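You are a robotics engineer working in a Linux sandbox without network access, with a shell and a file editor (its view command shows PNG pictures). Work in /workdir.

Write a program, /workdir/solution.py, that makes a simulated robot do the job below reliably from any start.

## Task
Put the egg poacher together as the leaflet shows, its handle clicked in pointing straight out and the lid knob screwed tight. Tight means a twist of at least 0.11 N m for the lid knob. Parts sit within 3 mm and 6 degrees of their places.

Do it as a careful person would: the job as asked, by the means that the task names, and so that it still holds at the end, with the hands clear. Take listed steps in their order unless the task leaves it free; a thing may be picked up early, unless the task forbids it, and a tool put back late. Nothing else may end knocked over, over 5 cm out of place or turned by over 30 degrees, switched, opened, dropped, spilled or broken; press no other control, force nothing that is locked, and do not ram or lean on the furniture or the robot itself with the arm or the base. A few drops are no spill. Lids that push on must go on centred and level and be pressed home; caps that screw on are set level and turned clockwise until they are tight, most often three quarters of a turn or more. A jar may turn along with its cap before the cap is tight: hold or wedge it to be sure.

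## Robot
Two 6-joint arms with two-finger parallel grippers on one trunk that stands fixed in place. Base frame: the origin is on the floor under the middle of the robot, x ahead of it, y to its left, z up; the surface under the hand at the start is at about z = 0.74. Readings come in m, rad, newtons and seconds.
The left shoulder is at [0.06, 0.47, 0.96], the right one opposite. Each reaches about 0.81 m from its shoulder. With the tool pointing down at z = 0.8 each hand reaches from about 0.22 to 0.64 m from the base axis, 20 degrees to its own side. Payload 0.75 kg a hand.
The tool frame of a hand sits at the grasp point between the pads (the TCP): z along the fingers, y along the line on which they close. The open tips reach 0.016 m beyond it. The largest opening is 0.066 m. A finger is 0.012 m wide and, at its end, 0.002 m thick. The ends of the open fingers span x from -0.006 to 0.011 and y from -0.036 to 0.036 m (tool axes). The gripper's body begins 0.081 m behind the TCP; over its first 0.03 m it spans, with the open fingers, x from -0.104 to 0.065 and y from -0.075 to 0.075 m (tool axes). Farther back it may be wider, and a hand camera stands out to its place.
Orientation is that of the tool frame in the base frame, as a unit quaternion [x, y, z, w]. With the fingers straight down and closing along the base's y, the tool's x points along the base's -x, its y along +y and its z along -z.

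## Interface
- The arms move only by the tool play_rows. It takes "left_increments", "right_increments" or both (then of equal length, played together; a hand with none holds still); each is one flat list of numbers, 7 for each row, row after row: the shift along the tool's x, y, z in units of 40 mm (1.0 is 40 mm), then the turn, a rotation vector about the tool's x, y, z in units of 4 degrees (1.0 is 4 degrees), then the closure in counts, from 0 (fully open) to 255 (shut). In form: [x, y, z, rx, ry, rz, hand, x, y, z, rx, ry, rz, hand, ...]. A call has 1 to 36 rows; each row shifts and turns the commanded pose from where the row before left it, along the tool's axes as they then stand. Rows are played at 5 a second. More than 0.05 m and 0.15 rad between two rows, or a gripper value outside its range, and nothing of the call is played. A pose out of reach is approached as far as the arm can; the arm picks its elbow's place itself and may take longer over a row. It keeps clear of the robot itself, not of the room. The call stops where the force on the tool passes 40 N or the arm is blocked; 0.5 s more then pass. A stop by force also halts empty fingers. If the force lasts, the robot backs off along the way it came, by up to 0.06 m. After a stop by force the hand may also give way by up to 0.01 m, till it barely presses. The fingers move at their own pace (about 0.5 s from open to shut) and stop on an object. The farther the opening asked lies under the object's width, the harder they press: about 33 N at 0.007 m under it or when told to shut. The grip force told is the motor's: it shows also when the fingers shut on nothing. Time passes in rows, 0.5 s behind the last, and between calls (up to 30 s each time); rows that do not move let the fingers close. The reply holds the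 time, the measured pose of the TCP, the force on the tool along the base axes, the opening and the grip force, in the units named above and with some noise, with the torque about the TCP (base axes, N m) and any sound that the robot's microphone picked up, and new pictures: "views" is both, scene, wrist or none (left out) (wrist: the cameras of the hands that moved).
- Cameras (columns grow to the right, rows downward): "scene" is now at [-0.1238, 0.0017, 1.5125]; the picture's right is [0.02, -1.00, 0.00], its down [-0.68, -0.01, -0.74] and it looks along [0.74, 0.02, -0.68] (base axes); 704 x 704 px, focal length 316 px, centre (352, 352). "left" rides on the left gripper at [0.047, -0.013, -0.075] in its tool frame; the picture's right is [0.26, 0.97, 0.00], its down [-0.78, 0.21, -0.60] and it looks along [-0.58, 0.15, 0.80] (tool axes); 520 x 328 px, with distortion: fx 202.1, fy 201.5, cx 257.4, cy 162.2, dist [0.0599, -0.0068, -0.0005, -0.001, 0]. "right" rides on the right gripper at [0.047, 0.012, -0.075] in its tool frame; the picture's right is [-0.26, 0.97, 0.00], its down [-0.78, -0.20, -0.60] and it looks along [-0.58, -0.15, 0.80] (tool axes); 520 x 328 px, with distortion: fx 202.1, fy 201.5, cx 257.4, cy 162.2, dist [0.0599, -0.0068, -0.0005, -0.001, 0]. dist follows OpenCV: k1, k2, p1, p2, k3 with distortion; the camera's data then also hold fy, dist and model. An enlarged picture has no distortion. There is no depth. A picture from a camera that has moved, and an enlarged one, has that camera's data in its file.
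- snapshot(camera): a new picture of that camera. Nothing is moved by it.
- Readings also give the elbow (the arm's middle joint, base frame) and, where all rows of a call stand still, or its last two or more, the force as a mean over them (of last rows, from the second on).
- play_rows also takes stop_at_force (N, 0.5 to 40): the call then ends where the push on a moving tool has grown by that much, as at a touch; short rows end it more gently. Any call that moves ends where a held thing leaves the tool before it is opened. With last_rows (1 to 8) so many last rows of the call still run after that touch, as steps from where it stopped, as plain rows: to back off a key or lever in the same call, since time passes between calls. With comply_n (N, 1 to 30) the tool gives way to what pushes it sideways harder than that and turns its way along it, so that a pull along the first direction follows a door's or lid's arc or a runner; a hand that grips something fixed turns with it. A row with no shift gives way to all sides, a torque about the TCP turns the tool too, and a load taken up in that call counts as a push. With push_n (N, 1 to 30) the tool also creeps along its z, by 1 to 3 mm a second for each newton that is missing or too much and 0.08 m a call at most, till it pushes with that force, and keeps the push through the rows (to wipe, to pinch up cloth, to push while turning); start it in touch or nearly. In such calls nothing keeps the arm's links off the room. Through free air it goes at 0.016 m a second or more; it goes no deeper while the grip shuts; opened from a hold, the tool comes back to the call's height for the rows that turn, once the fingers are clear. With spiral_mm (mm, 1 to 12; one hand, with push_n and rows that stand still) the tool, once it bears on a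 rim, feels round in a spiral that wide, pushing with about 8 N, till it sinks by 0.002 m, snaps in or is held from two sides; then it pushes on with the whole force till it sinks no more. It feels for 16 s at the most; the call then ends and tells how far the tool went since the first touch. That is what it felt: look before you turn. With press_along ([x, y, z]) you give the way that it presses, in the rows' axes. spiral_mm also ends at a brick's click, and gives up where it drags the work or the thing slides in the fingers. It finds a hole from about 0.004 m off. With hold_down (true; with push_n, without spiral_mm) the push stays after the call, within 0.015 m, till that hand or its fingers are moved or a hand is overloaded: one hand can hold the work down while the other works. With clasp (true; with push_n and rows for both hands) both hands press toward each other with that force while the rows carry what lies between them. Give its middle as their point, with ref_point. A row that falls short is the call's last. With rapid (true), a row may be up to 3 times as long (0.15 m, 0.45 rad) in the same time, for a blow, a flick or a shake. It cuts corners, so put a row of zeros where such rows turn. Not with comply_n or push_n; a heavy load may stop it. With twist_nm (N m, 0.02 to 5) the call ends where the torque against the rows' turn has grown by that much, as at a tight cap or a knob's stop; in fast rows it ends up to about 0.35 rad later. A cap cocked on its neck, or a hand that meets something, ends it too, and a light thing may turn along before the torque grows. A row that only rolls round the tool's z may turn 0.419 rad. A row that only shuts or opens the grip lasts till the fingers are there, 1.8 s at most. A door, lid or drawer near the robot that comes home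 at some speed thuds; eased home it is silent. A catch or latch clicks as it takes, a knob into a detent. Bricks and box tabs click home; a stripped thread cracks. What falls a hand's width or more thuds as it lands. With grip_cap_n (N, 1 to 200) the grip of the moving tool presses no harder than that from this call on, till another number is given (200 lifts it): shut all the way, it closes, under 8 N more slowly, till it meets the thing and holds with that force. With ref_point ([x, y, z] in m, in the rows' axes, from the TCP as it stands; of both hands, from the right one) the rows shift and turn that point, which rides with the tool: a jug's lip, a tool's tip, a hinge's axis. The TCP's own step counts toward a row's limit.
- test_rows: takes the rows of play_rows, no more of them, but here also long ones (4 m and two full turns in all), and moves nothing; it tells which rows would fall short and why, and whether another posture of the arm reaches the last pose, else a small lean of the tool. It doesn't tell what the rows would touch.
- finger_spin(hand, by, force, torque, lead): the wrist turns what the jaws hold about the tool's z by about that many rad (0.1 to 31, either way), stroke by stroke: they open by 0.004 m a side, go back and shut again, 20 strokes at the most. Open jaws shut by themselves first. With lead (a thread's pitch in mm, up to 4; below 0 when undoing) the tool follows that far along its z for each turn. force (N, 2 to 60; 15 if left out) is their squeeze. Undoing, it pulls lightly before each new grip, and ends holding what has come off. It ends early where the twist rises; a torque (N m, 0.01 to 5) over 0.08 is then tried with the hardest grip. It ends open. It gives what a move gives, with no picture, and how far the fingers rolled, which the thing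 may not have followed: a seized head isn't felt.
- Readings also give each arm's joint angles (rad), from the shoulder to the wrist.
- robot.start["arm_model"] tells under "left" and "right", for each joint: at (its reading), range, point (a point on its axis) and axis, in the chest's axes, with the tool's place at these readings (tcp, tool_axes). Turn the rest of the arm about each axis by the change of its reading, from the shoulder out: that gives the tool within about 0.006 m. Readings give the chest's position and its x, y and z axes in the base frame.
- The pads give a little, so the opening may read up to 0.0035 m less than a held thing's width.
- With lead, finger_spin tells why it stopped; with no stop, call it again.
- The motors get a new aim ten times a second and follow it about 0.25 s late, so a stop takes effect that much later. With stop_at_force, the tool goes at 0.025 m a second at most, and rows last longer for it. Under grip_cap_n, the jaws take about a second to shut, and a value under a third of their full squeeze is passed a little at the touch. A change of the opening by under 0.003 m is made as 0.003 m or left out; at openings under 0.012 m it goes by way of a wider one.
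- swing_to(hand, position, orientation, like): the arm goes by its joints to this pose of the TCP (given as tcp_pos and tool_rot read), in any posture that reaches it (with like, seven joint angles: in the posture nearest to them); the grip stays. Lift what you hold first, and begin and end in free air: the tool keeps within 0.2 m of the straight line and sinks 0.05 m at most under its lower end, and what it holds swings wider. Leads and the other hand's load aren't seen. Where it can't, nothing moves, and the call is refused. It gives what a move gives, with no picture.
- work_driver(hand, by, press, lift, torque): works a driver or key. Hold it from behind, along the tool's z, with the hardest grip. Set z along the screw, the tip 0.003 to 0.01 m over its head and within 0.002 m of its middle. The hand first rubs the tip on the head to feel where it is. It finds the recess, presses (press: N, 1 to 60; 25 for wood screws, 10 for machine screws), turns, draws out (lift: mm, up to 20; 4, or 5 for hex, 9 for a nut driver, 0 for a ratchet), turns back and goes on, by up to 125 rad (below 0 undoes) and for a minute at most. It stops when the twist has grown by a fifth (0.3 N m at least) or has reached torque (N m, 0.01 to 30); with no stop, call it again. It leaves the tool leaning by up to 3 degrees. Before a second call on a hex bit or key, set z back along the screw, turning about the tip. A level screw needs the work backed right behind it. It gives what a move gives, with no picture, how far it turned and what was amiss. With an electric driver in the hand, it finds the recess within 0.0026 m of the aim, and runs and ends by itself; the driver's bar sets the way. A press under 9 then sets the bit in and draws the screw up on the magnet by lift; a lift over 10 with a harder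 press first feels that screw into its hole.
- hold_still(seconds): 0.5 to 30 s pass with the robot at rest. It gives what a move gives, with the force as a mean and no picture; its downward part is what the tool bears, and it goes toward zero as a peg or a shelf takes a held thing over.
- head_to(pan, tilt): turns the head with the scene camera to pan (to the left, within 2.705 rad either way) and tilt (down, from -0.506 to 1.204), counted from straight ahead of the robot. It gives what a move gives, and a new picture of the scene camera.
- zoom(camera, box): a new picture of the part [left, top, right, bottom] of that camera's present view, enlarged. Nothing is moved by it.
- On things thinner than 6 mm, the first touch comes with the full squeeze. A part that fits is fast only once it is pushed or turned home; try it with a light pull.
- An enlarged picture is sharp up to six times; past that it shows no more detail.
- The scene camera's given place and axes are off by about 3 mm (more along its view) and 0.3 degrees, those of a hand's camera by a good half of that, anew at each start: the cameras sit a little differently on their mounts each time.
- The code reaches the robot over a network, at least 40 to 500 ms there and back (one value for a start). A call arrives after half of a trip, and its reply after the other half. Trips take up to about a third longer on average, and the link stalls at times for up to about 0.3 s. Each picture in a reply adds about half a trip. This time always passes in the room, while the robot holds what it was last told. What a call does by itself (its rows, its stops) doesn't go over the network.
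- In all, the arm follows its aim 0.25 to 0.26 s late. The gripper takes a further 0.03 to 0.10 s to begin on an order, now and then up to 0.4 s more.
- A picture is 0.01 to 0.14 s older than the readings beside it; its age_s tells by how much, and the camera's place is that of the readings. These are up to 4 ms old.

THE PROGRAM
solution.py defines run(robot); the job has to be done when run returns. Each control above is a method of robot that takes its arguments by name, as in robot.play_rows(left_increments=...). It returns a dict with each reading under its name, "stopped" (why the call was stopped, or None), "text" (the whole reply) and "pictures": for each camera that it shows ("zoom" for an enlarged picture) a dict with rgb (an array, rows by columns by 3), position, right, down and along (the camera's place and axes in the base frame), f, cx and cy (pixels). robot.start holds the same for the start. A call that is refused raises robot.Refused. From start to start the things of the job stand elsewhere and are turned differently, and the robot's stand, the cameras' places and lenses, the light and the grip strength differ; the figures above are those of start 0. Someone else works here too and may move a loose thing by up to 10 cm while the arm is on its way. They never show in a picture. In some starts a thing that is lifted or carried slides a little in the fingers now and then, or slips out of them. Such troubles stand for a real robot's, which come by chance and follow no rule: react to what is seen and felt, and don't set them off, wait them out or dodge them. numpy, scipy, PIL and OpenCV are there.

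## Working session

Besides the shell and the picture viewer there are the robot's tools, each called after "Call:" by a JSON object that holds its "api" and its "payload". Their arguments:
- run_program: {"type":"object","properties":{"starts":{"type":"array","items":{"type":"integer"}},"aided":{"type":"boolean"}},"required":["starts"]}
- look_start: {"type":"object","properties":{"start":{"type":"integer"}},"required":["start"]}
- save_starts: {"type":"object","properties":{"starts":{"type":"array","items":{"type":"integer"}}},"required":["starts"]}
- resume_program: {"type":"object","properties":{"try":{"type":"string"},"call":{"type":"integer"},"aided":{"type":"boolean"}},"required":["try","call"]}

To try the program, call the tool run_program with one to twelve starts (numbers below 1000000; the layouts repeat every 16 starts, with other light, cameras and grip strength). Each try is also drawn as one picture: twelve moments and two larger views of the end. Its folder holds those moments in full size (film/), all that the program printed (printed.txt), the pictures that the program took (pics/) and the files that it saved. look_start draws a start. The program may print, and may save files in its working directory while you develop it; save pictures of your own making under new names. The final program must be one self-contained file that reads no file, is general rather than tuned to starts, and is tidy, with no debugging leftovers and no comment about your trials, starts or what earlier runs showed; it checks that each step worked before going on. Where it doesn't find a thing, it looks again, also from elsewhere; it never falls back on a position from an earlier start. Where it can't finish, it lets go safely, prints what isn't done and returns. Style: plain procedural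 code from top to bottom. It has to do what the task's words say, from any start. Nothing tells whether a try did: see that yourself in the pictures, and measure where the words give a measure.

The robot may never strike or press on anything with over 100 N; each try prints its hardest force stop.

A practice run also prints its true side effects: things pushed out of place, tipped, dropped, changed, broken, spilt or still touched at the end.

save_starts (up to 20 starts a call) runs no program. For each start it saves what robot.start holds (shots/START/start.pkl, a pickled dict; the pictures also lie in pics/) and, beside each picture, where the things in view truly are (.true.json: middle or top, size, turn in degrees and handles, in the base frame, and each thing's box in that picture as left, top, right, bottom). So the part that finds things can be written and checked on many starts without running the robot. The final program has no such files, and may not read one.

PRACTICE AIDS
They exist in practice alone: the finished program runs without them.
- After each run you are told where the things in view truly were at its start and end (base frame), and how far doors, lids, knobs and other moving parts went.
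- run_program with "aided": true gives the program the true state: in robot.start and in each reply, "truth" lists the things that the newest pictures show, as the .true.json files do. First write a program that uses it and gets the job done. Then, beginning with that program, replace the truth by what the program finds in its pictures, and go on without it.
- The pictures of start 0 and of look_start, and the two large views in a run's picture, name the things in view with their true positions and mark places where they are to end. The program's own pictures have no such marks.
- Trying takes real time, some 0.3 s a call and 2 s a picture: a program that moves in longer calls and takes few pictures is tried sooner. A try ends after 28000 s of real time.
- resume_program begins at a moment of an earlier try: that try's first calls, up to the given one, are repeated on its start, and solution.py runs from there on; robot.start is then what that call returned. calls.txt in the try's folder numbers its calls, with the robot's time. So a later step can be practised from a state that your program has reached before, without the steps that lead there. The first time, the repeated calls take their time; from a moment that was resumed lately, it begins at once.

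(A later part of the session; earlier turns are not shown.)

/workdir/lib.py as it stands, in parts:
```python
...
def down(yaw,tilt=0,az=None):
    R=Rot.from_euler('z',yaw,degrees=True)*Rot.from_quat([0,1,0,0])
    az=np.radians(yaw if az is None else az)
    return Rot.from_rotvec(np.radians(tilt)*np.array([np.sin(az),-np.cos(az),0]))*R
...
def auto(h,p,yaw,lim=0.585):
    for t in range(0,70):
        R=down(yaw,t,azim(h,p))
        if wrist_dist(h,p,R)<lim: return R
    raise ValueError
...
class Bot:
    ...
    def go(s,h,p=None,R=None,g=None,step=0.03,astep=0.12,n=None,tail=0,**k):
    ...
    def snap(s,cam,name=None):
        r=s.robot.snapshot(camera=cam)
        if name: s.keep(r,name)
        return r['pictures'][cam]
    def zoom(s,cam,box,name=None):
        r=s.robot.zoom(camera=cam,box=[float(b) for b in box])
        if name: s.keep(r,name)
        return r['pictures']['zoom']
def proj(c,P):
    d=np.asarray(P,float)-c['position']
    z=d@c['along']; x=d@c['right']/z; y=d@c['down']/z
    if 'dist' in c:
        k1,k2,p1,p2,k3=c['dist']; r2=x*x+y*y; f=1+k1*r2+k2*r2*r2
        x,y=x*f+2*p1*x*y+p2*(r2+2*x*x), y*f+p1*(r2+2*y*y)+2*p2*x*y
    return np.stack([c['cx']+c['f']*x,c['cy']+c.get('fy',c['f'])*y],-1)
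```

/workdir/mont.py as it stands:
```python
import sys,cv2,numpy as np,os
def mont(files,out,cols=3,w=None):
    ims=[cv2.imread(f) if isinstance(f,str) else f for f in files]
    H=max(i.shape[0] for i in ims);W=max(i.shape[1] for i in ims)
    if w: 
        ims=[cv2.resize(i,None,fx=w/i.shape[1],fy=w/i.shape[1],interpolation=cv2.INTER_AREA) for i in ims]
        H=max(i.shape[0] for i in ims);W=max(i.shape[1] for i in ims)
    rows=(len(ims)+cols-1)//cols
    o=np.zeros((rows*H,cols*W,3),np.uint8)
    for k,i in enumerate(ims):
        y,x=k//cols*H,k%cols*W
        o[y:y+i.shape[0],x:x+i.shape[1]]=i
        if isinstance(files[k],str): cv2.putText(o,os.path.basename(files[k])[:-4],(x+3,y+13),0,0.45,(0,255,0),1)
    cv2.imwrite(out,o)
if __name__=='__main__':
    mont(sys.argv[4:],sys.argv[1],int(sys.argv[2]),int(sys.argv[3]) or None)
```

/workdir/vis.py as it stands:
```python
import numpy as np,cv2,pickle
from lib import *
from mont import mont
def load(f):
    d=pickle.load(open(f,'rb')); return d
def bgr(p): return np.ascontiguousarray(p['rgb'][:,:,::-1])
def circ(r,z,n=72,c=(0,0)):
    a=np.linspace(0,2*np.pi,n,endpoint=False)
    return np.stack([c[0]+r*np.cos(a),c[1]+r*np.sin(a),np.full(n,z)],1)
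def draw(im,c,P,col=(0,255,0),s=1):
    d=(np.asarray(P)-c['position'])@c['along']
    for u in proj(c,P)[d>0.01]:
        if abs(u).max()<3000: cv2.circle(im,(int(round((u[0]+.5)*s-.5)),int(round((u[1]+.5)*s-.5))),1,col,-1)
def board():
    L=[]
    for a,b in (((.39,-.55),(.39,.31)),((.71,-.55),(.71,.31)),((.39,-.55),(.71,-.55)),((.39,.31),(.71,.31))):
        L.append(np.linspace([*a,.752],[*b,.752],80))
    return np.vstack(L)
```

View /workdir/pics/m.png

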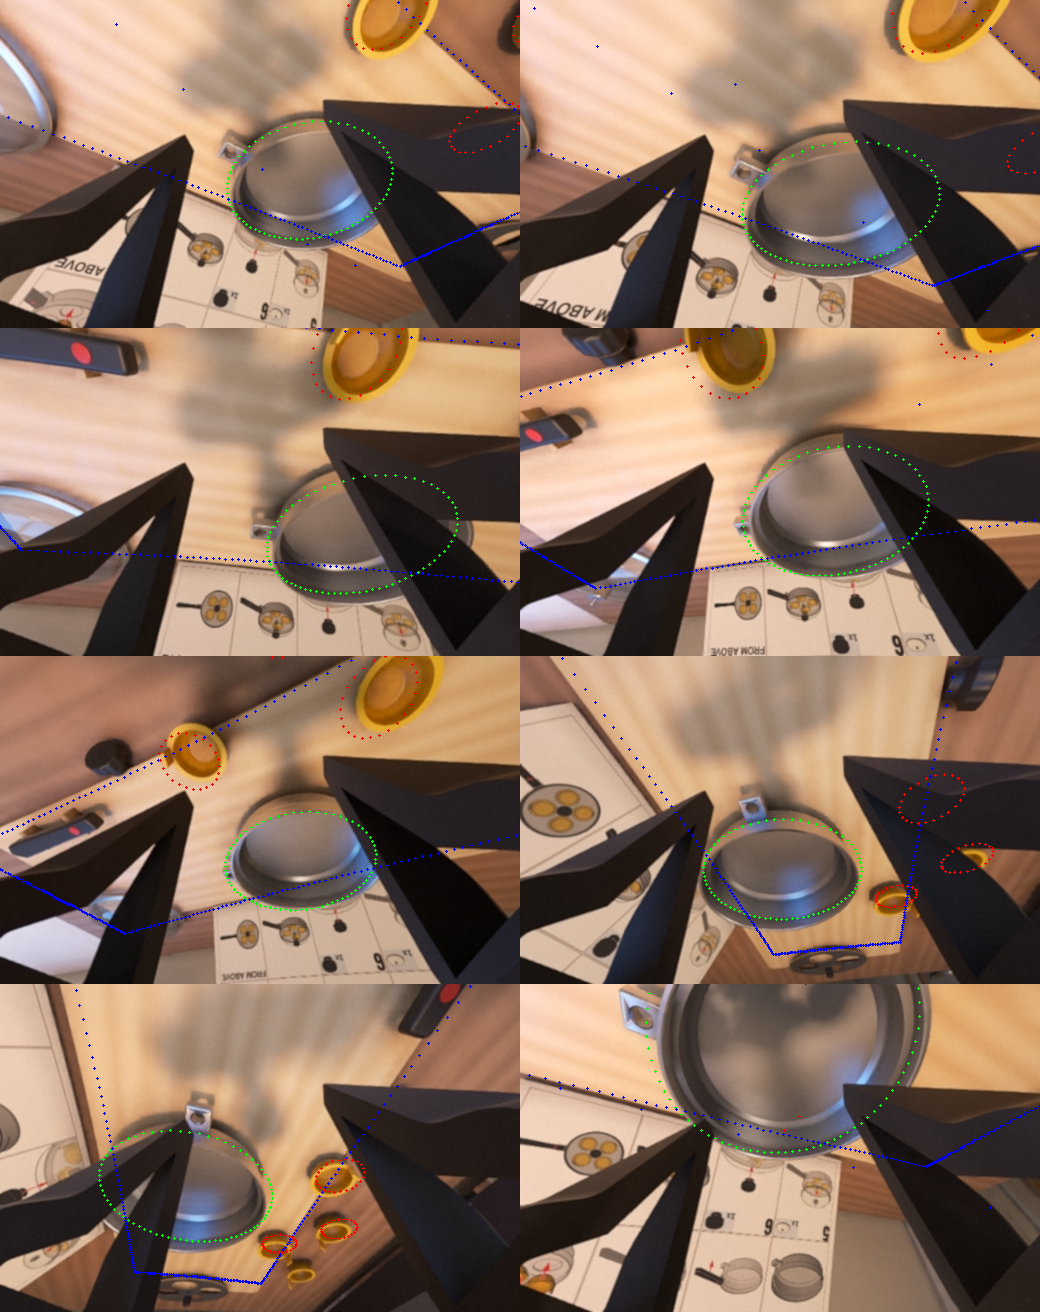

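View /workdir/pics/m2.png

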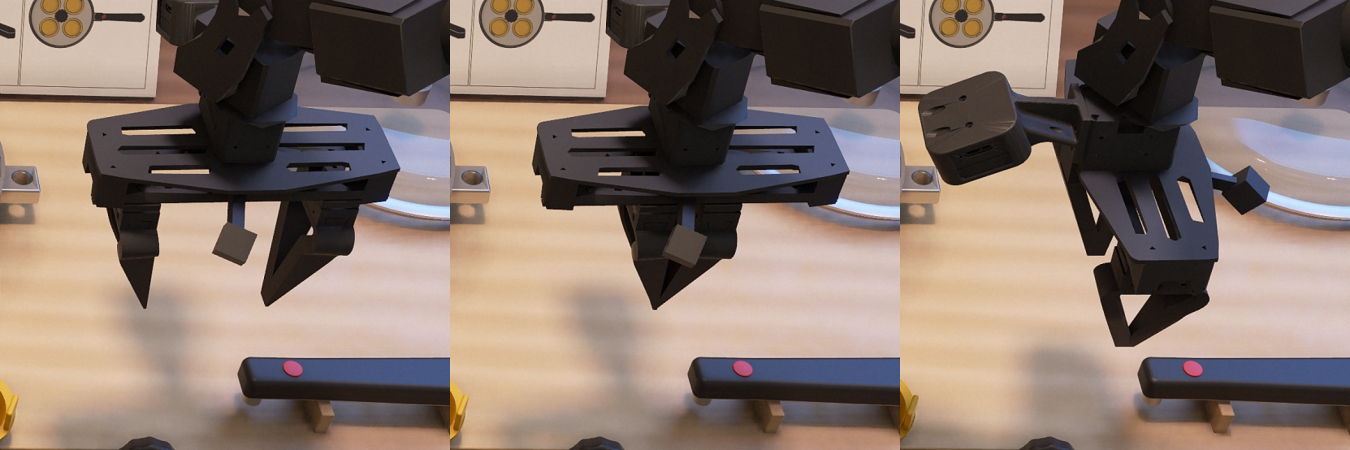

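```bash
cd /workdir; cat > solution.py <<'EOF'
import sys; sys.path.insert(0,'/workdir')
from lib import *
def run(robot):
    b=Bot(robot)
    b.go('left',[0.25,0.55,1.05],down(0))
    def look(h,p,yaw,tgt,size,name,tilt=None):
        q,Q=b.cmd[h]
        R=auto(h,p,yaw) if tilt is None else down(yaw,tilt)
        if q[2]<0.88: b.go(h,[q[0],q[1],0.88],Q)
        b.go(h,[p[0],p[1],max(p[2],0.88)],auto(h,[p[0],p[1],0.88],yaw) if tilt is None else R)
        b.go(h,p,R,tail=2)
        s=b.snap(h,name+'_w')
        u=proj(s,tgt); w=size*202/((np.array(tgt)-s['position'])@s['along'])
        b.zoom(h,[max(0,u[0]-1.58*w),max(0,u[1]-w),min(520,u[0]+1.58*w),min(328,u[1]+w)],name)
    look('right',[0.29,-0.246,0.785],0,[0.373,-0.246,0.757],0.04,'knob_a')
    look('right',[0.373,-0.30,0.80],90,[0.373,-0.246,0.757],0.04,'knob_b')
    look('right',[0.34,-0.33,0.775],0,[0.425,-0.34,0.775],0.05,'handle_a')
    look('right',[0.425,-0.34,0.82],-90,[0.425,-0.36,0.79],0.06,'handle_b')
    look('right',[0.403,-0.134,0.83],0,[0.403,-0.134,0.775],0.05,'cup_a')
    look('right',[0.33,-0.12,0.785],0,[0.403,-0.134,0.775],0.045,'cup_b')
    look('right',[0.59,-0.20,0.825],90,[0.59,-0.19,0.79],0.03,'lug_a')
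    look('right',[0.53,-0.21,0.785],0,[0.59,-0.19,0.785],0.035,'lug_b')
    look('right',[0.53,-0.47,0.775],0,[0.60,-0.48,0.765],0.035,'lid_a')
    look('right',[0.63,-0.48,0.83],0,[0.683,-0.495,0.805],0.03,'lid_b')
    look('right',[0.68,-0.49,0.87],0,[0.683,-0.495,0.78],0.12,'lid_c')
    b.go('right',[0.25,-0.55,1.05],down(0))
    look('left',[0.51,0.33,0.79],-15,[0.562,0.318,0.766],0.03,'post_a')
    look('left',[0.55,0.32,0.85],-15,[0.562,0.318,0.766],0.11,'post_b')
EOF
```

```text
(no output)
```

Call:
{"api": "run_program", "payload": {"starts": [0]}}

```text
start 0: the program ran to its end; ended at 100 s after 65 calls; force stops 0; side effects: none; picture: runs/006_start0/film.png
truly, at the start (base frame, m): poacher insert middle [0.562, 0.318, 0.766], turned -122.0 degrees; poaching cup middle [0.426, 0.056, 0.774], turned 170.0 degrees; poaching cup middle [0.325, 0.166, 0.762], turned 41.0 degrees; poaching cup middle [0.33, -0.002, 0.762], turned 60.0 degrees; poaching cup middle [0.403, -0.134, 0.774], turned -114.0 degrees; glass poacher lid middle [0.683, -0.492, 0.782], turned -144.0 degrees; lid knob middle [0.373, -0.246, 0.757], turned -115.0 degrees; pan handle middle [0.425, -0.388, 0.775], turned -90.0 degrees; beech pastry board middle [0.55, -0.12, 0.756], turned -90.0 degrees; poacher pan middle [0.59, -0.088, 0.781], turned -90.0 degrees
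truly, at the end (base frame, m): poacher insert middle [0.562, 0.318, 0.766], turned -122.0 degrees; poaching cup middle [0.426, 0.056, 0.774], turned 170.0 degrees; poaching cup middle [0.325, 0.166, 0.762], turned 41.0 degrees; poaching cup middle [0.33, -0.002, 0.762], turned 60.0 degrees; poaching cup middle [0.403, -0.134, 0.774], turned -114.0 degrees; glass poacher lid middle [0.683, -0.492, 0.782], turned -144.0 degrees; lid knob middle [0.373, -0.246, 0.757], turned -115.0 degrees; pan handle middle [0.425, -0.388, 0.775], turned -90.0 degrees; pepper pot middle [0.305, -0.805, 0.773], turned -90.0 degrees; poacher pan middle [0.591, -0.087, 0.781], turned -90.0 degrees; salt pot middle [0.305, -0.885, 0.773], turned -90.0 degrees
 F [0.5, 0.2, 2.2] op 0.066 []
right t 49.5 to [ 0.33 -0.12  0.88] err mm [ -1.9  -3.2 -10.7] deg [-1.   0.7  0. ] None F [-0.1, 1.6, -4.6] op 0.066 []
right t 53.2 to [ 0.59 -0.2   0.88] err mm [-0.1  0.1  0.5] deg [-0.1  0.2 -0.2] None F [-10.8, -5.6, -0.8] op 0.066 []
right t 55.1 to [ 0.59  -0.2    0.825] err mm [-0.2  0.8  0.9] deg [ 0.1  0.2 -0.2] None F [-7.5, -4.5, 1.1] op 0.066 []
right t 57.5 to [ 0.59 -0.2   0.88] err mm [-0.6  0.5 -5.8] deg [-0.1  0.7 -0.2] None F [-7.4, -4.3, -1.2] op 0.066 []
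right t 61.2 to [ 0.53 -0.21  0.88] err mm [  0.9  -1.  -12. ] deg [-0.3  1.3  0.2] None F [10.9, 6.0, -1.4] op 0.066 []
right t 63.3 to [ 0.53  -0.21   0.785] err mm [ 4.4 -0.6 10.1] deg [ 0.7 -0.6  0.3] None F [-8.3, -6.1, 10.2] op 0.0653 []
right t 66.1 to [ 0.53 -0.21  0.88] err mm [ -2.5   0.2 -16. ] deg [-0.6  1.7  0.1] None F [1.2, 0.4, -2.8] op 0.066 []
right t 68.8 to [ 0.53 -0.47  0.88] err mm [ -1.4   1.4 -11.1] deg [ 0.6  1.5 -0.3] None F [9.6, 0.0, -1.8] op 0.066 []
right t 70.9 to [ 0.53  -0.47   0.775] err mm [1.8 3.4 2.1] deg [ 0.6 -0.2 -0.2] None F [0.8, 0.0, 2.5] op 0.066 []
right t 73.7 to [ 0.53 -0.47  0.88] err mm [ -3.6   3.8 -14.8] deg [0.7 1.7 0. ] None F [0.2, 0.4, -4.7] op 0.066 []
right t 75.5 to [ 0.63 -0.48  0.88] err mm [-2.1  4.7 -2.8] deg [0.8 0.5 0. ] None F [-10.6, -0.1, -0.2] op 0.066 []
right t 77.2 to [ 0.63 -0.48  0.83] err mm [1.3 4.3 1.2] deg [0.8 0.  0. ] None F [1.8, -0.4, 2.6] op 0.066 []
right t 79.6 to [ 0.63 -0.48  0.88] err mm [ -3.9   4.1 -21.1] deg [0.8 2.2 0.1] None F [2.4, -0.8, -3.5] op 0.066 []
right t 81.2 to [ 0.68 -0.49  0.88] err mm [-3.4  4.2 -9.5] deg [ 0.8  1.7 -0. ] None F [-7.1, 0.3, -0.7] op 0.066 []
right t 82.7 to [ 0.68 -0.49  0.87] err mm [-1.7  4.3 -2.9] deg [ 0.8  0.4 -0. ] None F [-11.7, 0.4, -1.4] op 0.066 []
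right t 88.1 to [ 0.25 -0.55  1.05] err mm [ 3.   0.4 -2. ] deg [ 1.3 -0.6  0. ] None F [3.5, -1.5, 0.9] op 0.066 []
left t 91.6 to [0.51 0.33 0.88] err mm [-2.   1.   2.9] deg [-0.6  0.2  0.1] None F [-6.6, 2.3, -0.6] op 0.066 []
left t 93.4 to [0.51 0.33 0.79] err mm [ 2.7 -0.2  6.5] deg [-0.8 -0.5  0.4] None F [1.5, -0.4, 2.8] op 0.066 []
left t 96.0 to [0.51 0.33 0.88] err mm [ -3.5   1.1 -11.6] deg [-0.3  1.4  0.2] None F [0.7, -1.0, -3.7] op 0.066 []
left t 97.3 to [0.55 0.32 0.88] err mm [-2.7 -1.1  1.6] deg [-0.7 -0.   0.1] None F [-7.9, 2.4, -0.4] op 0.066 []
left t 99.0 to [0.55 0.32 0.85] err mm [ 1.6 -1.6  5.5] deg [-0.6 -0.4  0.1] None F [0.7, -0.5, 2.5] op 0.066 []
```

```bash
cd /workdir; python3 - <<'EOF'
from vis import *
r='runs/006_start0/'
mont([bgr(load(r+f'{n}.pkl')['pic']) for n in 'knob_a knob_b handle_a handle_b cup_a cup_b lug_a lug_b lid_a lid_b lid_c post_a'.split()],'pics/m.png',3)
EOF
```

```text
(no output)
```

View /workdir/pics/m.png

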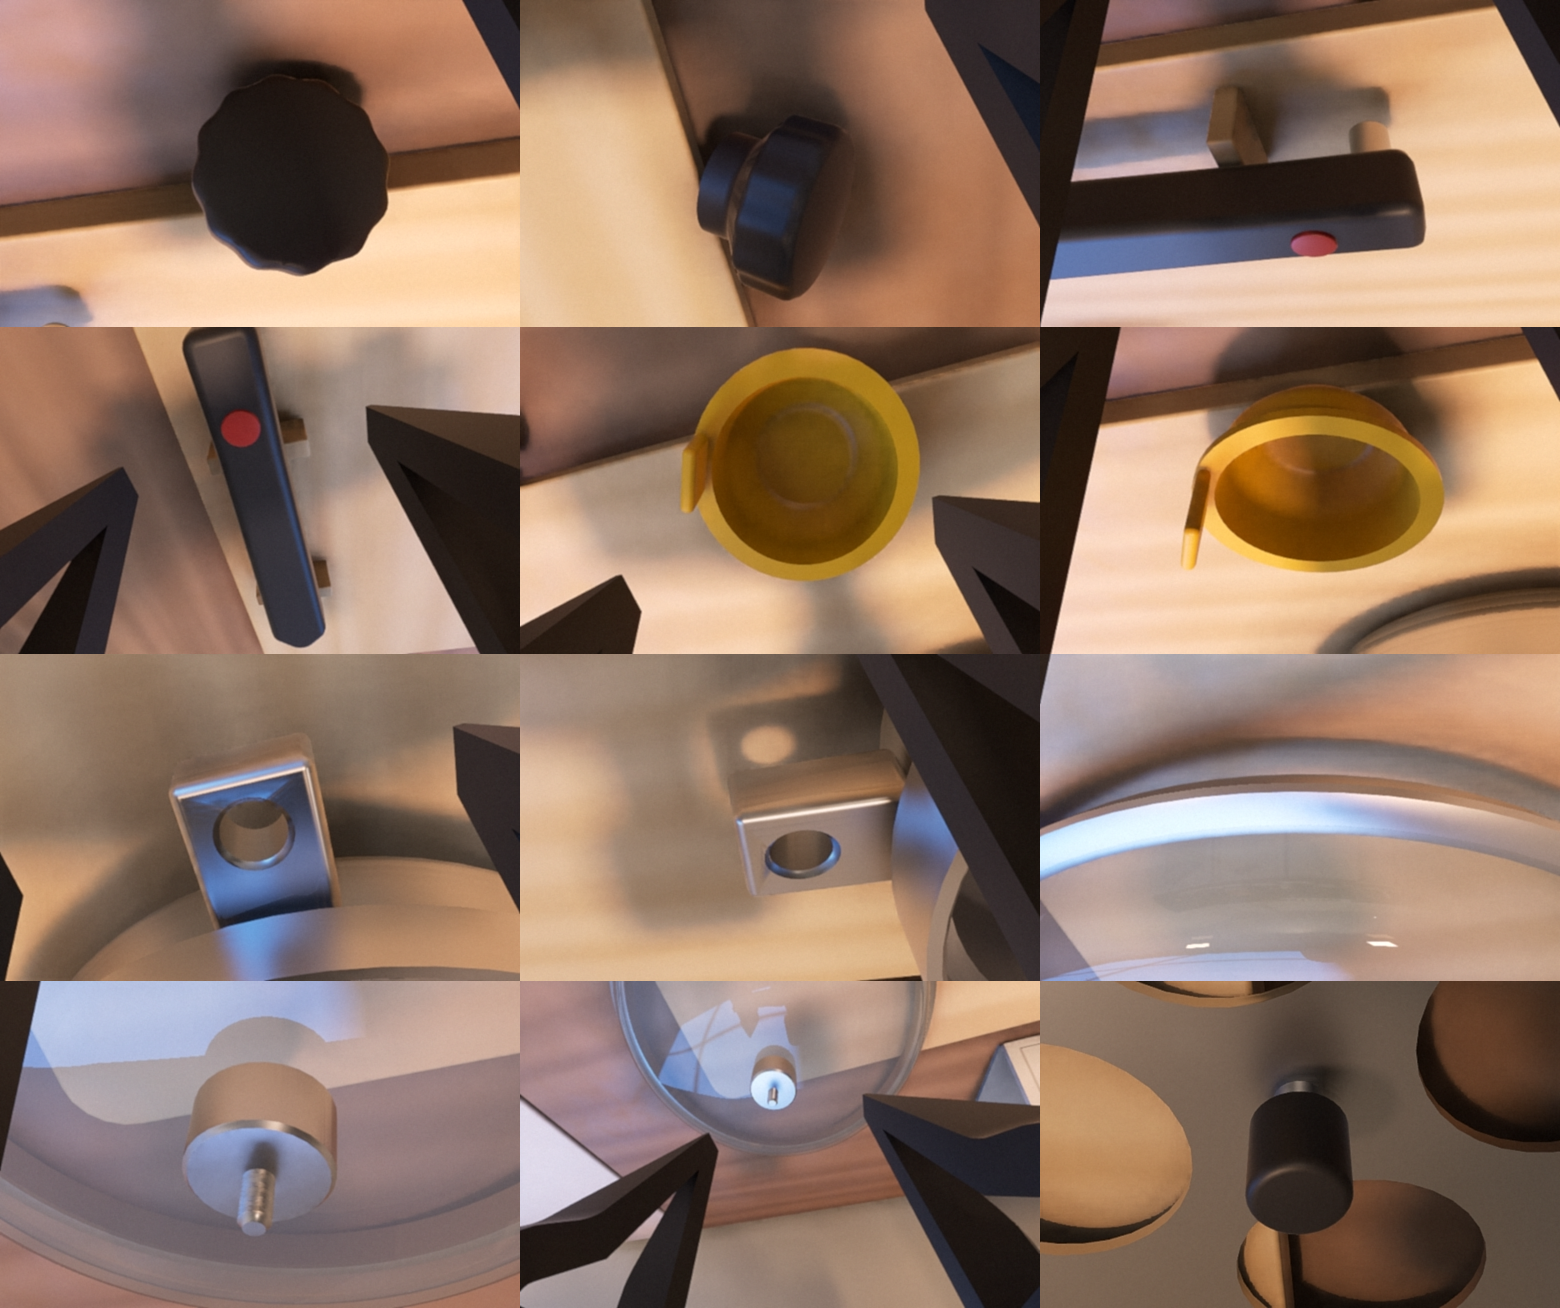

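```bash
cd /workdir; cat > vision.py <<'EOF'
import cv2
import numpy as np
from scipy.spatial.transform import Rotation

MM = 0.001
UP = np.array([0.0, 0.0, 1.0])


# ---------------------------------------------------------------- poses

def unit(v):
    return v / np.maximum(np.linalg.norm(v, axis=-1, keepdims=True), 1e-12)


def frame(position=(0, 0, 0), rotvec=(0, 0, 0)):
    T = np.eye(4)
    T[:3, :3] = Rotation.from_rotvec(rotvec).as_matrix()
    T[:3, 3] = position
    return T


def spin(degrees):
    return frame(rotvec=np.radians(degrees) * UP)


def carry(T, points):
    return np.asarray(points, float) @ T[:3, :3].T + T[:3, 3]


def moved(T, step):
    """T shifted by step[:3] and turned about its own origin by step[3:], both in the outer axes."""
    out = frame(T[:3, 3] + step[:3], step[3:])
    out[:3, :3] = out[:3, :3] @ T[:3, :3]
    return out


def gap(A, B):
    """The step for which moved(A, step) is B."""
    return np.r_[B[:3, 3] - A[:3, 3], Rotation.from_matrix(B[:3, :3] @ A[:3, :3].T).as_rotvec()]


def yaw_of(T):
    return np.degrees(np.arctan2(T[1, 0] - T[0, 1], T[0, 0] + T[1, 1]))


def tilt_of(T):
    return np.degrees(np.arccos(np.clip(T[2, 2], -1, 1)))


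def wrap(degrees, period=360):
    return (degrees + period / 2) % period - period / 2


# ---------------------------------------------------------------- shapes

def shape(rings=(), walls=(), loops=(), profile=(), boxes=(), pitch=3.0):
    """A part's edges, in mm: rings (x, y, z, r), outlines of cones (r0, z0, r1, z1) round its axis and
    chains of straight edges. The turned profile and the boxes are the solid that hides edges."""
    points, tangents = [np.zeros((0, 3))], [np.zeros((0, 3))]
    for x, y, z, r in rings:
        a = np.linspace(0, 2 * np.pi, int(np.clip(2 * np.pi * r / pitch, 24, 120)), endpoint=False)
        points.append(np.c_[x + r * np.cos(a), y + r * np.sin(a), np.full(len(a), z)])
        tangents.append(np.c_[-np.sin(a), np.cos(a), 0 * a])
    for loop in loops:
        for a, b in zip(np.array(loop[:-1], float), np.array(loop[1:], float)):
            n = int(np.clip(np.linalg.norm(b - a) / pitch * 1.5, 2, 40))
            points.append(a + np.outer((np.arange(n) + 1) / (n + 1), b - a))
            tangents.append(np.tile(unit(b - a), (n, 1)))
    cones = [(r0 + (r1 - r0) * t, z0 + (z1 - z0) * t, r1 - r0, z1 - z0)
             for r0, z0, r1, z1 in walls for t in np.linspace(0.15, 0.85, 5)]
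    solid = np.zeros((400, 480), np.uint8)
    if len(profile):
        half = np.round(np.array(profile) * 4 + [0, 160]).astype(np.int32)
        cv2.fillPoly(solid, [half], 1)
        solid = cv2.erode(solid, np.ones((5, 5), np.uint8))
    return {"points": np.vstack(points) * MM, "tangents": np.vstack(tangents),
            "cones": np.array(cones, float).reshape(-1, 4) * MM, "solid": solid,
            "boxes": np.array(boxes, float).reshape(-1, 2, 3) * MM}


def hidden(part, points, eye):
    """Which points (in the part's frame) the part's solid hides from the eye."""
    way = unit(eye - points)
    out = np.zeros(len(points), bool)
    if part["solid"].any():
        ray = points[:, None] + way[:, None] * np.r_[1.5:30:1.0, 30:230:2.0][None, :, None] * MM
        r = np.clip(np.hypot(ray[..., 0], ray[..., 1]) * 4000, 0, 479).astype(int)
        z = np.clip(ray[..., 2] * 4000 + 160, 0, 399).astype(int)
        out |= part["solid"][z, r].any(1)
    for low, high in part["boxes"]:
        a, b = (low + 0.4 * MM - points) / (way + 1e-12), (high - 0.4 * MM - points) / (way + 1e-12)
        out |= np.maximum(np.minimum(a, b).max(1), 0) < np.maximum(a, b).min(1)
    return out


def edges_seen(part, eye):
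    """Points and tangents of the edges and outlines that show from the eye (all in the part's frame)."""
    r, z, dr, dz = part["cones"].T
    cosine = (dz * r + dr * (eye[2] - z)) / (dz * np.hypot(eye[0], eye[1]) + 1e-12)
    ok = np.abs(cosine) < 0.98
    r, z, dr, dz = (np.tile(v[ok], 2) for v in (r, z, dr, dz))
    a = np.arctan2(eye[1], eye[0]) + np.r_[np.arccos(cosine[ok]), -np.arccos(cosine[ok])]
    points = np.vstack([part["points"], np.c_[r * np.cos(a), r * np.sin(a), z]])
    tangents = np.vstack([part["tangents"], unit(np.c_[dr * np.cos(a), dr * np.sin(a), dz])])
    show = ~hidden(part, points, eye)
    return points[show], tangents[show]


# ---------------------------------------------------------------- pictures

def project(pic, points):
    d = np.asarray(points, float) - pic["position"]
    depth = np.maximum(d @ pic["along"], 0.004)
    x, y = d @ pic["right"] / depth, d @ pic["down"] / depth
    if "dist" in pic:
        k1, k2, p1, p2 = pic["dist"][:4]
        r2 = np.minimum(x * x + y * y, 4.0)
        k = 1 + k1 * r2 + k2 * r2 * r2
        x, y = x * k + 2 * p1 * x * y + p2 * (r2 + 2 * x * x), y * k + p1 * (r2 + 2 * y * y) + 2 * p2 * x * y
    return np.stack([pic["cx"] + pic["f"] * x, pic["cy"] + pic.get("fy", pic["f"]) * y], -1)


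def on_level(pic, pixel, z):
    """Where the ray through a pixel of an undistorted picture meets the level z."""
    ray = (pic["along"] + (pixel[0] - pic["cx"]) / pic["f"] * pic["right"]
           + (pixel[1] - pic["cy"]) / pic["f"] * pic["down"])
    return pic["position"] + ray * (z - pic["position"][2]) / ray[2]


def sample(image, pixels):
    flat = pixels.reshape(-1, pixels.shape[-2], 2).astype(np.float32)
    out = cv2.remap(image, flat, None, cv2.INTER_LINEAR, borderMode=cv2.BORDER_REPLICATE)
    return out.reshape(pixels.shape[:-1] + image.shape[2:])


def prepare(pic):
    """Adds what the edge search needs to a picture; "free" marks the pixels that may be used."""
    image = 16 * np.sqrt(pic["rgb"].astype(np.float32) + 4)
    pic["image"] = cv2.GaussianBlur(image, (0, 0), 0.7)
    soft = cv2.GaussianBlur(image, (0, 0), 1.2)
    gx, gy = cv2.Sobel(soft, -1, 1, 0, scale=1 / 8), cv2.Sobel(soft, -1, 0, 1, scale=1 / 8)
    pic["tensor"] = np.dstack([(gx * gx).sum(2), (gx * gy).sum(2), (gy * gy).sum(2)])
    pic["free"] = np.pad(np.ones(np.subtract(image.shape[:2], 6), np.uint8), 3)
    return pic


def usable(pic, pixels):
    rows, columns = pic["free"].shape
    return pic["free"][np.clip(pixels[..., 1], 0, rows - 1).astype(int),
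                       np.clip(pixels[..., 0], 0, columns - 1).astype(int)] > 0


def outline(pic, part, T, covers=()):
    """A part's edge points that should show in a picture: in its own frame, as pixels, and their normals."""
    points, tangents = edges_seen(part, carry(np.linalg.inv(T), pic["position"]))
    world = carry(T, points)
    show = (world - pic["position"]) @ pic["along"] > 0.02
    for other, pose in covers:
        back = np.linalg.inv(pose)
        show &= ~hidden(other, carry(back, world), carry(back, pic["position"]))
    pixels = project(pic, world)
    along = unit(project(pic, carry(T, points + 1e-4 * tangents)) - pixels)
    return points[show], pixels[show], along[show][:, ::-1] * [1, -1]


def edge_strength(pic, pixels, normals):
    """From 0 to 1: how clearly an edge with that normal runs through each pixel."""
    xx, xy, yy = np.moveaxis(sample(pic["tensor"], pixels), -1, 0)
    across = xx * normals[..., 0] ** 2 + 2 * xy * normals[..., 0] * normals[..., 1] + yy * normals[..., 1] ** 2
    g = np.maximum(np.sqrt(np.maximum(across, 0)) - 1.5 * np.sqrt(np.maximum(xx + yy - across, 0)), 0)
    return g / (g + 3.0)


def edge_offsets(pic, pixels, normals, reach):
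    """For each pixel, the way along its normal to the best edge within reach, and that edge's clearness."""
    steps = np.arange(-reach - 1.0, reach + 1.01, 0.5)
    line = pixels[:, None] + steps[None, :, None] * normals[:, None]
    side = normals[:, None, ::-1] * [1, -1]
    colours = sum(sample(pic["image"], line + s * side) for s in (-1.2, 0, 1.2)) / 3
    g = np.linalg.norm(colours[:, 2:] - colours[:, :-2], axis=2)
    a, b, c = g[:, :-2], g[:, 1:-1], g[:, 2:]
    at = steps[2:-2]
    clear = b / (b + 5.0) * ((b >= a) & (b > c)) * usable(pic, line[:, 2:-2])
    best = (np.arange(len(g)), np.argmax(clear * np.exp(-(at / reach) ** 2), axis=1))
    fine = 0.25 * (a[best] - c[best]) / np.minimum(a[best] - 2 * b[best] + c[best], -1e-6)
    return at[best[1]] + np.clip(fine, -0.25, 0.25), clear[best]


def refine(pic, part, T, prior, spread, covers=(), reaches=(6, 4, 3, 2, 2)):
    """Pulls a part's pose onto the picture's edges, held loosely to the prior pose by the 6 x 6 spread.
    Gives the pose, the share of its edges that the picture bears out, and how many points showed."""
    hold = np.linalg.inv(spread)
    for reach in reaches:
        points, pixels, normals = outline(pic, part, T, covers)
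        show = usable(pic, pixels)
        if show.sum() < 10:
            return T, 0.0, 0
        points, pixels, normals = points[show], pixels[show], normals[show]
        offsets, clear = edge_offsets(pic, pixels, normals, reach)
        J = np.stack([((project(pic, carry(moved(T, d), points)) - pixels) * normals).sum(1)
                      for d in 1e-5 * np.eye(6)], 1) / 1e-5
        step = np.zeros(6)
        for _ in range(4):
            w = 0.5 * clear ** 2 / (1 + ((offsets - J @ step) / (0.3 * reach)) ** 2) ** 2
            step = np.linalg.solve(J.T @ (J * w[:, None]) + hold, J.T @ (w * offsets) + hold @ gap(T, prior))
        T = moved(T, step)
    borne = np.minimum(clear / 0.6, 1) * np.exp(-0.5 * ((offsets - J @ step) / 0.8) ** 2)
    return T, float(borne.mean()), len(points)


def loose(shift, tilt, turn, rise=None):
    """A spread of so many mm sideways and up, and degrees of tilt and turn."""
    return np.diag(np.r_[np.array([shift, shift, shift if rise is None else rise]) * MM,
                         np.radians([tilt, tilt, turn])] ** 2)


def slide(pic, part, T, radius, covers=(), keep=3):
    """The best few places for a part as it slides across the view by up to so many pixels, with their scores."""
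    points, pixels, normals = outline(pic, part, T, covers)
    if len(points) < 10:
        return []
    pick = slice(None, None, max(1, len(points) // 110))
    stride = max(1.5, radius / 30)
    steps = np.arange(-radius, radius + 0.1, stride)
    shifts = np.stack(np.meshgrid(steps, steps), -1)
    spots = shifts[:, :, None] + pixels[pick]
    show = usable(pic, spots)
    score = ((edge_strength(pic, spots, normals[pick]) * show).sum(2) + 1) / (show.sum(2) + 12)
    score = score.astype(np.float32)
    peaks = np.argwhere(score >= cv2.dilate(score, np.ones((5, 5), np.uint8)))
    peaks = sorted(peaks, key=lambda k: -score[tuple(k)])[:keep]
    middle = carry(T, points).mean(0)
    sight = unit(middle - pic["position"])
    across = np.array([unit(np.cross(sight, pic["down"])), unit(np.cross(sight, pic["right"]))])
    rate = (project(pic, middle + MM * across) - project(pic, middle)).T / MM
    return [(float(score[tuple(k)]), moved(T, np.r_[np.linalg.solve(rate, shifts[tuple(k)]) @ across, 0, 0, 0]))
            for k in peaks]
EOF
cat > geo.py <<'EOF'
from vision import *
import pickle
from mont import mont
def load(f): return pickle.load(open(f,'rb'))
def getpic(f): return prepare(load(f)['pic'])
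def over(pic,items,s=1,covers=(),crop=None):
    im=np.ascontiguousarray(pic['rgb'][:,:,::-1])
    if s!=1: im=cv2.resize(im,None,fx=s,fy=s,interpolation=cv2.INTER_CUBIC)
    else: im=im.copy()
    allp=[]
    for k,(part,T) in enumerate(items):
        P,u,n=outline(pic,part,T,covers)
        ok=usable(pic,u); allp.append(u)
        for v,o in zip(u,ok):
            if abs(v).max()<2000: cv2.circle(im,tuple(int(round(((x+.5)*s-.5)*16)) for x in v),14,[(0,255,0),(255,255,0),(255,0,255)][k%3] if o else (0,0,255),-1,cv2.LINE_AA,4)
    if crop:
        u=np.vstack(allp)*s; lo=np.maximum(u.min(0)-crop,0).astype(int); hi=(u.max(0)+crop).astype(int)
        if lo[0]<im.shape[1]-5 and lo[1]<im.shape[0]-5 and hi.min()>5: im=im[lo[1]:hi[1],lo[0]:hi[0]]
    return im
def locate(pic,part,guesses,radius,spread,covers=(),keep=6,reaches=(6,4,3,2,2)):
    c=sorted([(s,T,G) for G in guesses for s,T in slide(pic,part,G,radius,covers)],key=lambda x:-x[0])[:keep]
    return max([refine(pic,part,T,G,spread,covers,reaches) for s,T,G in c],key=lambda x:x[1])
def show(T): return f"p {np.round(T[:3,3]*1000,1)} yaw {yaw_of(T):.1f} tilt {tilt_of(T):.1f} axis {np.round(np.degrees(T[:2,2]),1)}"
def shapefit(make,x0,free,pics,poses,iters=(6,4,3,2,2,1.5),sp=None):
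    """joint fit of shape parameters and one pose per picture"""
    x=dict(x0); poses=list(poses); pri=list(poses); nf=len(free)
    for reach in iters:
        part=make(x); A=np.zeros((nf+6*len(pics),)*2); b=np.zeros(len(A)); rows=[]
        alts=[]
        for k in free:
            y=dict(x); y[k]+=1e-3; alts.append(make(y))
        for i,(pic,T) in enumerate(zip(pics,poses)):
            P,u,n=outline(pic,part,T); ok=usable(pic,u); P,u,n=P[ok],u[ok],n[ok]
            off,cl=edge_offsets(pic,u,n,reach)
            J=np.zeros((len(P),len(A)))
            eye=carry(np.linalg.inv(T),pic['position'])
            for j,al in enumerate(alts):
                al=dict(al); al['solid']=al['solid']*0; al['boxes']=al['boxes'][:0]
                Q,_=edges_seen(al,eye); d=np.linalg.norm(P[:,None]-Q[None],axis=2); Q=Q[d.argmin(1)]
                J[:,j]=((project(pic,carry(T,Q))-u)*n).sum(1)/1e-3*(d.min(1)<2e-5)
            for j,d in enumerate(1e-5*np.eye(6)): J[:,nf+6*i+j]=((project(pic,carry(moved(T,d),P))-u)*n).sum(1)/1e-5
            rows.append((J,off,cl))
        J,off,cl=(np.concatenate(v) for v in zip(*rows))
        H=np.diag(np.r_[np.ones(nf)/9,np.tile(1/np.r_[[.01]*3,np.radians([3,3,10])]**2,len(pics))])
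        if sp is not None: H[nf:nf+6,nf:nf+6]=np.linalg.inv(sp)
        g=np.r_[[x0[k]-x[k] for k in free],np.concatenate([gap(a,b) for a,b in zip(poses,pri)])]
        st=np.zeros(len(A))
        for _ in range(5):
            w=cl**2/(1+((off-J@st)/(.3*reach))**2)**2
            N=J.T@(J*w[:,None])+H
            st=np.linalg.solve(N,J.T@(w*off)+H@g)
        for j,k in enumerate(free): x[k]+=st[j]
        poses=[moved(T,st[nf+6*i:nf+6*i+6]) for i,T in enumerate(poses)]
    sd=np.sqrt(np.diag(np.linalg.inv(N)))
    print({k:f'{x[k]:.2f}±{sd[j]:.2f}' for j,k in enumerate(free)})
    return x,poses
EOF
python3 - <<'EOF'
from geo import *
def ins(x):
    d=x['d']
    return shape(rings=[(0,0,x['t'],97)]+[(d*np.cos(a),d*np.sin(a),x['t'],x['rh']) for a in np.radians([45,135,225,315])]+[(0,0,28.5,x['rp']-.5),(0,0,x['zp'],x['rp']-.3)],
      walls=[(x['rp'],x['zp'],x['rp'],28)],profile=[(0,x['zp']),(x['rp'],x['zp']),(x['rp'],29),(0,29)])
x=dict(d=52,t=2.5,rh=27,rp=8,zp=13)
pics=[getpic(f) for f in ('runs/004_start0/poacher_insert0.pkl','runs/006_start0/post_b.pkl','runs/006_start0/post_a.pkl','runs/005_start0/cal_l1.pkl')]
G=[moved(frame([.562,.316,.752])@spin(-122+y),np.radians([0,0,0,-7,0,0])) for y in (0,45)]
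poses=[]
for p in pics:
    T,s,n=locate(p,ins(x),G,60,loose(15,5,5),reaches=(14,10,6,4,3,2)); poses.append(T); print(show(T),s,n)
x,poses=shapefit(ins,x,['d','t','rh','rp','zp'],pics,poses,iters=(10,8,6,4,3,2,2))
for T in poses: print(show(T))
mont([over(p,[(ins(x),T)],crop=20) for p,T in zip(pics,poses)],'pics/m.png',2,520)
EOF
```

```text
p [550.7 323.7 755.7] yaw -122.1 tilt 6.4 axis [0.  6.4] 0.5604936062271973 383
p [558.7 320.6 754.9] yaw -121.9 tilt 4.9 axis [-0.2  4.9] 0.5530600695489613 335
p [559.1 318.2 752.8] yaw -121.8 tilt 4.8 axis [0.5 4.7] 0.47772210468607684 134
p [558.2 320.5 753.1] yaw -120.4 tilt 4.9 axis [-1.7  4.6] 0.6418828175795762 366
{'d': '51.85±0.07', 't': '0.67±0.18', 'rh': '28.29±0.05', 'rp': '8.91±0.06', 'zp': '10.88±0.20'}
p [553.1 325.1 753.7] yaw -121.8 tilt 6.4 axis [0.4 6.4]
p [559.3 319.7 755.9] yaw -120.8 tilt 4.3 axis [-0.4  4.3]
p [559.  317.2 753.3] yaw -121.4 tilt 4.5 axis [-0.1  4.5]
p [559.5 320.3 755.4] yaw -121.0 tilt 4.3 axis [-0.5  4.3]
```

View /workdir/pics/m.png

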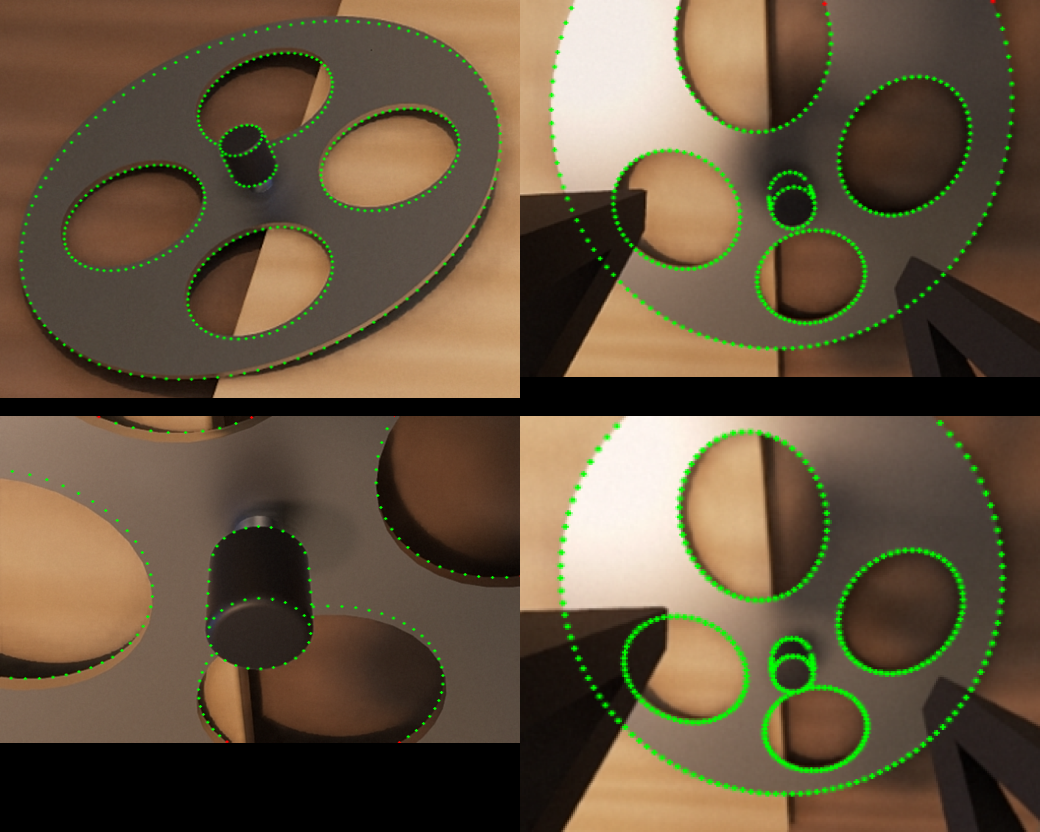

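```bash
cd /workdir; python3 - <<'EOF'
import re
s=open('vision.py').read()
s=s.replace('def shape(rings=(), walls=(), loops=(), profile=(), boxes=(), pitch=3.0):','def shape(rings=(), walls=(), loops=(), profile=(), bores=(), boxes=(), pitch=3.0):')
s=s.replace('''The turned profile and the boxes are the solid that hides edges."""''','''The turned profile, less its bores (x, y, r), and the boxes hide edges."""''')
s=s.replace('''            "boxes": np.array(boxes, float).reshape(-1, 2, 3) * MM}''','''            "bores": np.array(bores, float).reshape(-1, 3) * MM,
            "boxes": np.array(boxes, float).reshape(-1, 2, 3) * MM}''')
s=s.replace('''        out |= part["solid"][z, r].any(1)''','''        inside = part["solid"][z, r] > 0
        for x, y, radius in part["bores"]:
            inside &= np.hypot(ray[..., 0] - x, ray[..., 1] - y) > radius + 0.5 * MM
        out |= inside.any(1)''')
open('vision.py','w').write(s)
EOF
cat > g1.py <<'EOF'
from geo import *
def ins(x):
    d=x['d']; H=[(d*np.cos(a),d*np.sin(a)) for a in np.radians([45,135,225,315])]
    return shape(rings=[(0,0,z,97) for z in (0,x['t'])]+[(*h,z,x['rh']) for h in H for z in (0,x['t'])]+[(0,0,28.5,x['rp']-.5),(0,0,x['zp'],x['rp']-.3)],
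      walls=[(x['rp'],x['zp'],x['rp'],28)],profile=[(0,0),(97,0),(97,x['t']),(4,x['t']),(4,x['zp']),(x['rp'],x['zp']),(x['rp'],29),(0,29)],bores=[(*h,x['rh']) for h in H])
x=dict(d=52,t=2.5,rh=28.5,rp=9,zp=11)
pics=[getpic(f) for f in ('runs/004_start0/poacher_insert0.pkl','runs/006_start0/post_b.pkl','runs/006_start0/post_a.pkl','runs/005_start0/cal_l1.pkl')]
G=[moved(frame([.562,.316,.752])@spin(-122),np.radians([0,0,0,-6,0,0]))]
poses=[]
for p in pics:
    T,s,n=locate(p,ins(x),G,60,loose(15,5,5),reaches=(14,10,6,4,3,2)); poses.append(T); print(show(T),s,n)
x,poses=shapefit(ins,x,['d','t','rh','rp','zp'],pics,poses,iters=(6,4,3,2,2))
for T in poses: print(show(T))
ims=[over(p,[(ins(x),T)],crop=20) for p,T in list(zip(pics,poses))[0:3:2]]
def cup(x):
    a,b,w,h=x['t0'],x['t1'],x['tw'],x['h']
    return shape(rings=[(0,0,h,31.5),(0,0,h,x['ri'])],
      walls=[(x['r0'],1,x['r1'],10),(x['r1'],10,x['r2'],h-3)],
      loops=[[(r,-w,h),(r,-w,43.7),(r,w,43.7),(r,w,h)] for r in (a,b)],boxes=[[(a,-w,h),(b,w,44)]],
      profile=[(0,0),(x['r0'],0),(x['r1'],10),(x['r2'],h-2),(31.5,h-2),(31.5,h),(0,h)])
x=dict(h=28,ri=26,r0=17,r1=24,r2=27.5,t0=28,t1=31,tw=9)
pics=[getpic(f) for f in ('runs/004_start0/poaching_cup4.pkl','runs/006_start0/cup_a.pkl','runs/006_start0/cup_b.pkl','runs/004_start0/poaching_cup1.pkl','runs/004_start0/poaching_cup2.pkl')]
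poses=[]
for p,(c,y) in zip(pics,[([.403,-.134,.752],-114)]*3+[([.426,.056,.752],170),([.325,.166,.74],41)]):
    T,s,n=locate(p,cup(x),[frame(c)@spin(y)],70,loose(15,3,5),reaches=(14,10,6,4,3,2)); poses.append(T); print(show(T),s,n)
x,poses=shapefit(cup,x,['h','ri','r0','r1','r2','t0','t1','tw'],pics,poses,iters=(10,8,6,4,3,2,2))
for T in poses: print(show(T))
ims+=[over(p,[(cup(x),T)],crop=20) for p,T in list(zip(pics,poses))[1:]]
mont(ims,'pics/m.png',3,420)
EOF
python3 g1.py
```

```text
p [552.9 325.1 754.6] yaw -121.9 tilt 6.3 axis [0.3 6.3] 0.8129290208743305 594
p [559.5 319.6 754. ] yaw -120.8 tilt 4.4 axis [-0.2  4.4] 0.7252874075223876 544
p [559.8 317.2 752.8] yaw -121.5 tilt 4.3 axis [-0.7  4.2] 0.573890717603501 199
p [559.8 320.1 753.5] yaw -121.0 tilt 4.3 axis [-0.2  4.3] 0.7771787675463993 584
{'d': '51.89±0.04', 't': '3.05±0.07', 'rh': '28.49±0.03', 'rp': '8.87±0.05', 'zp': '10.56±0.17'}
p [552.4 324.8 754.6] yaw -121.9 tilt 6.3 axis [0.3 6.3]
p [559.5 319.5 753.5] yaw -120.8 tilt 4.3 axis [-0.2  4.3]
p [559.2 317.2 753.4] yaw -121.4 tilt 4.5 axis [-0.4  4.5]
p [559.7 320.1 753.1] yaw -121.0 tilt 4.3 axis [-0.3  4.3]
p [ 398.7 -126.5  745.7] yaw -114.6 tilt 0.2 axis [-0.1 -0.2] 0.7934008681523506 157
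p [ 400.6 -125.4  754.8] yaw -107.3 tilt 1.9 axis [-0.7 -1.8] 0.6565377200760664 152
p [ 406.5 -128.5  750. ] yaw -115.9 tilt 1.7 axis [-1.7 -0. ] 0.44487240193375654 175
p [420.6  64.8 748. ] yaw 167.3 tilt 0.2 axis [ 0.1 -0.2] 0.7467988072084553 152
p [316.  174.2 741.6] yaw 43.3 tilt 0.5 axis [0.5 0.1] 0.7393369631718552 152
{'h': '27.14±0.22', 'ri': '25.70±0.04', 'r0': '17.01±1.59', 'r1': '23.90±2.07', 'r2': '27.51±2.98', 't0': '27.06±0.12', 't1': '30.42±0.11', 'tw': '7.35±0.09'}
p [ 395.7 -125.8  750.8] yaw -113.1 tilt 0.3 axis [ 0.1 -0.3]
p [ 400.7 -125.1  755.9] yaw -115.5 tilt 2.6 axis [-1.  -2.4]
p [ 405.7 -128.   751.4] yaw -115.4 tilt 2.3 axis [-2.  -1.1]
p [418.3  64.6 751.9] yaw 169.6 tilt 0.4 axis [ 0.3 -0.3]
p [316.3 174.4 742.3] yaw 40.9 tilt 0.3 axis [ 0.2 -0.2]
```

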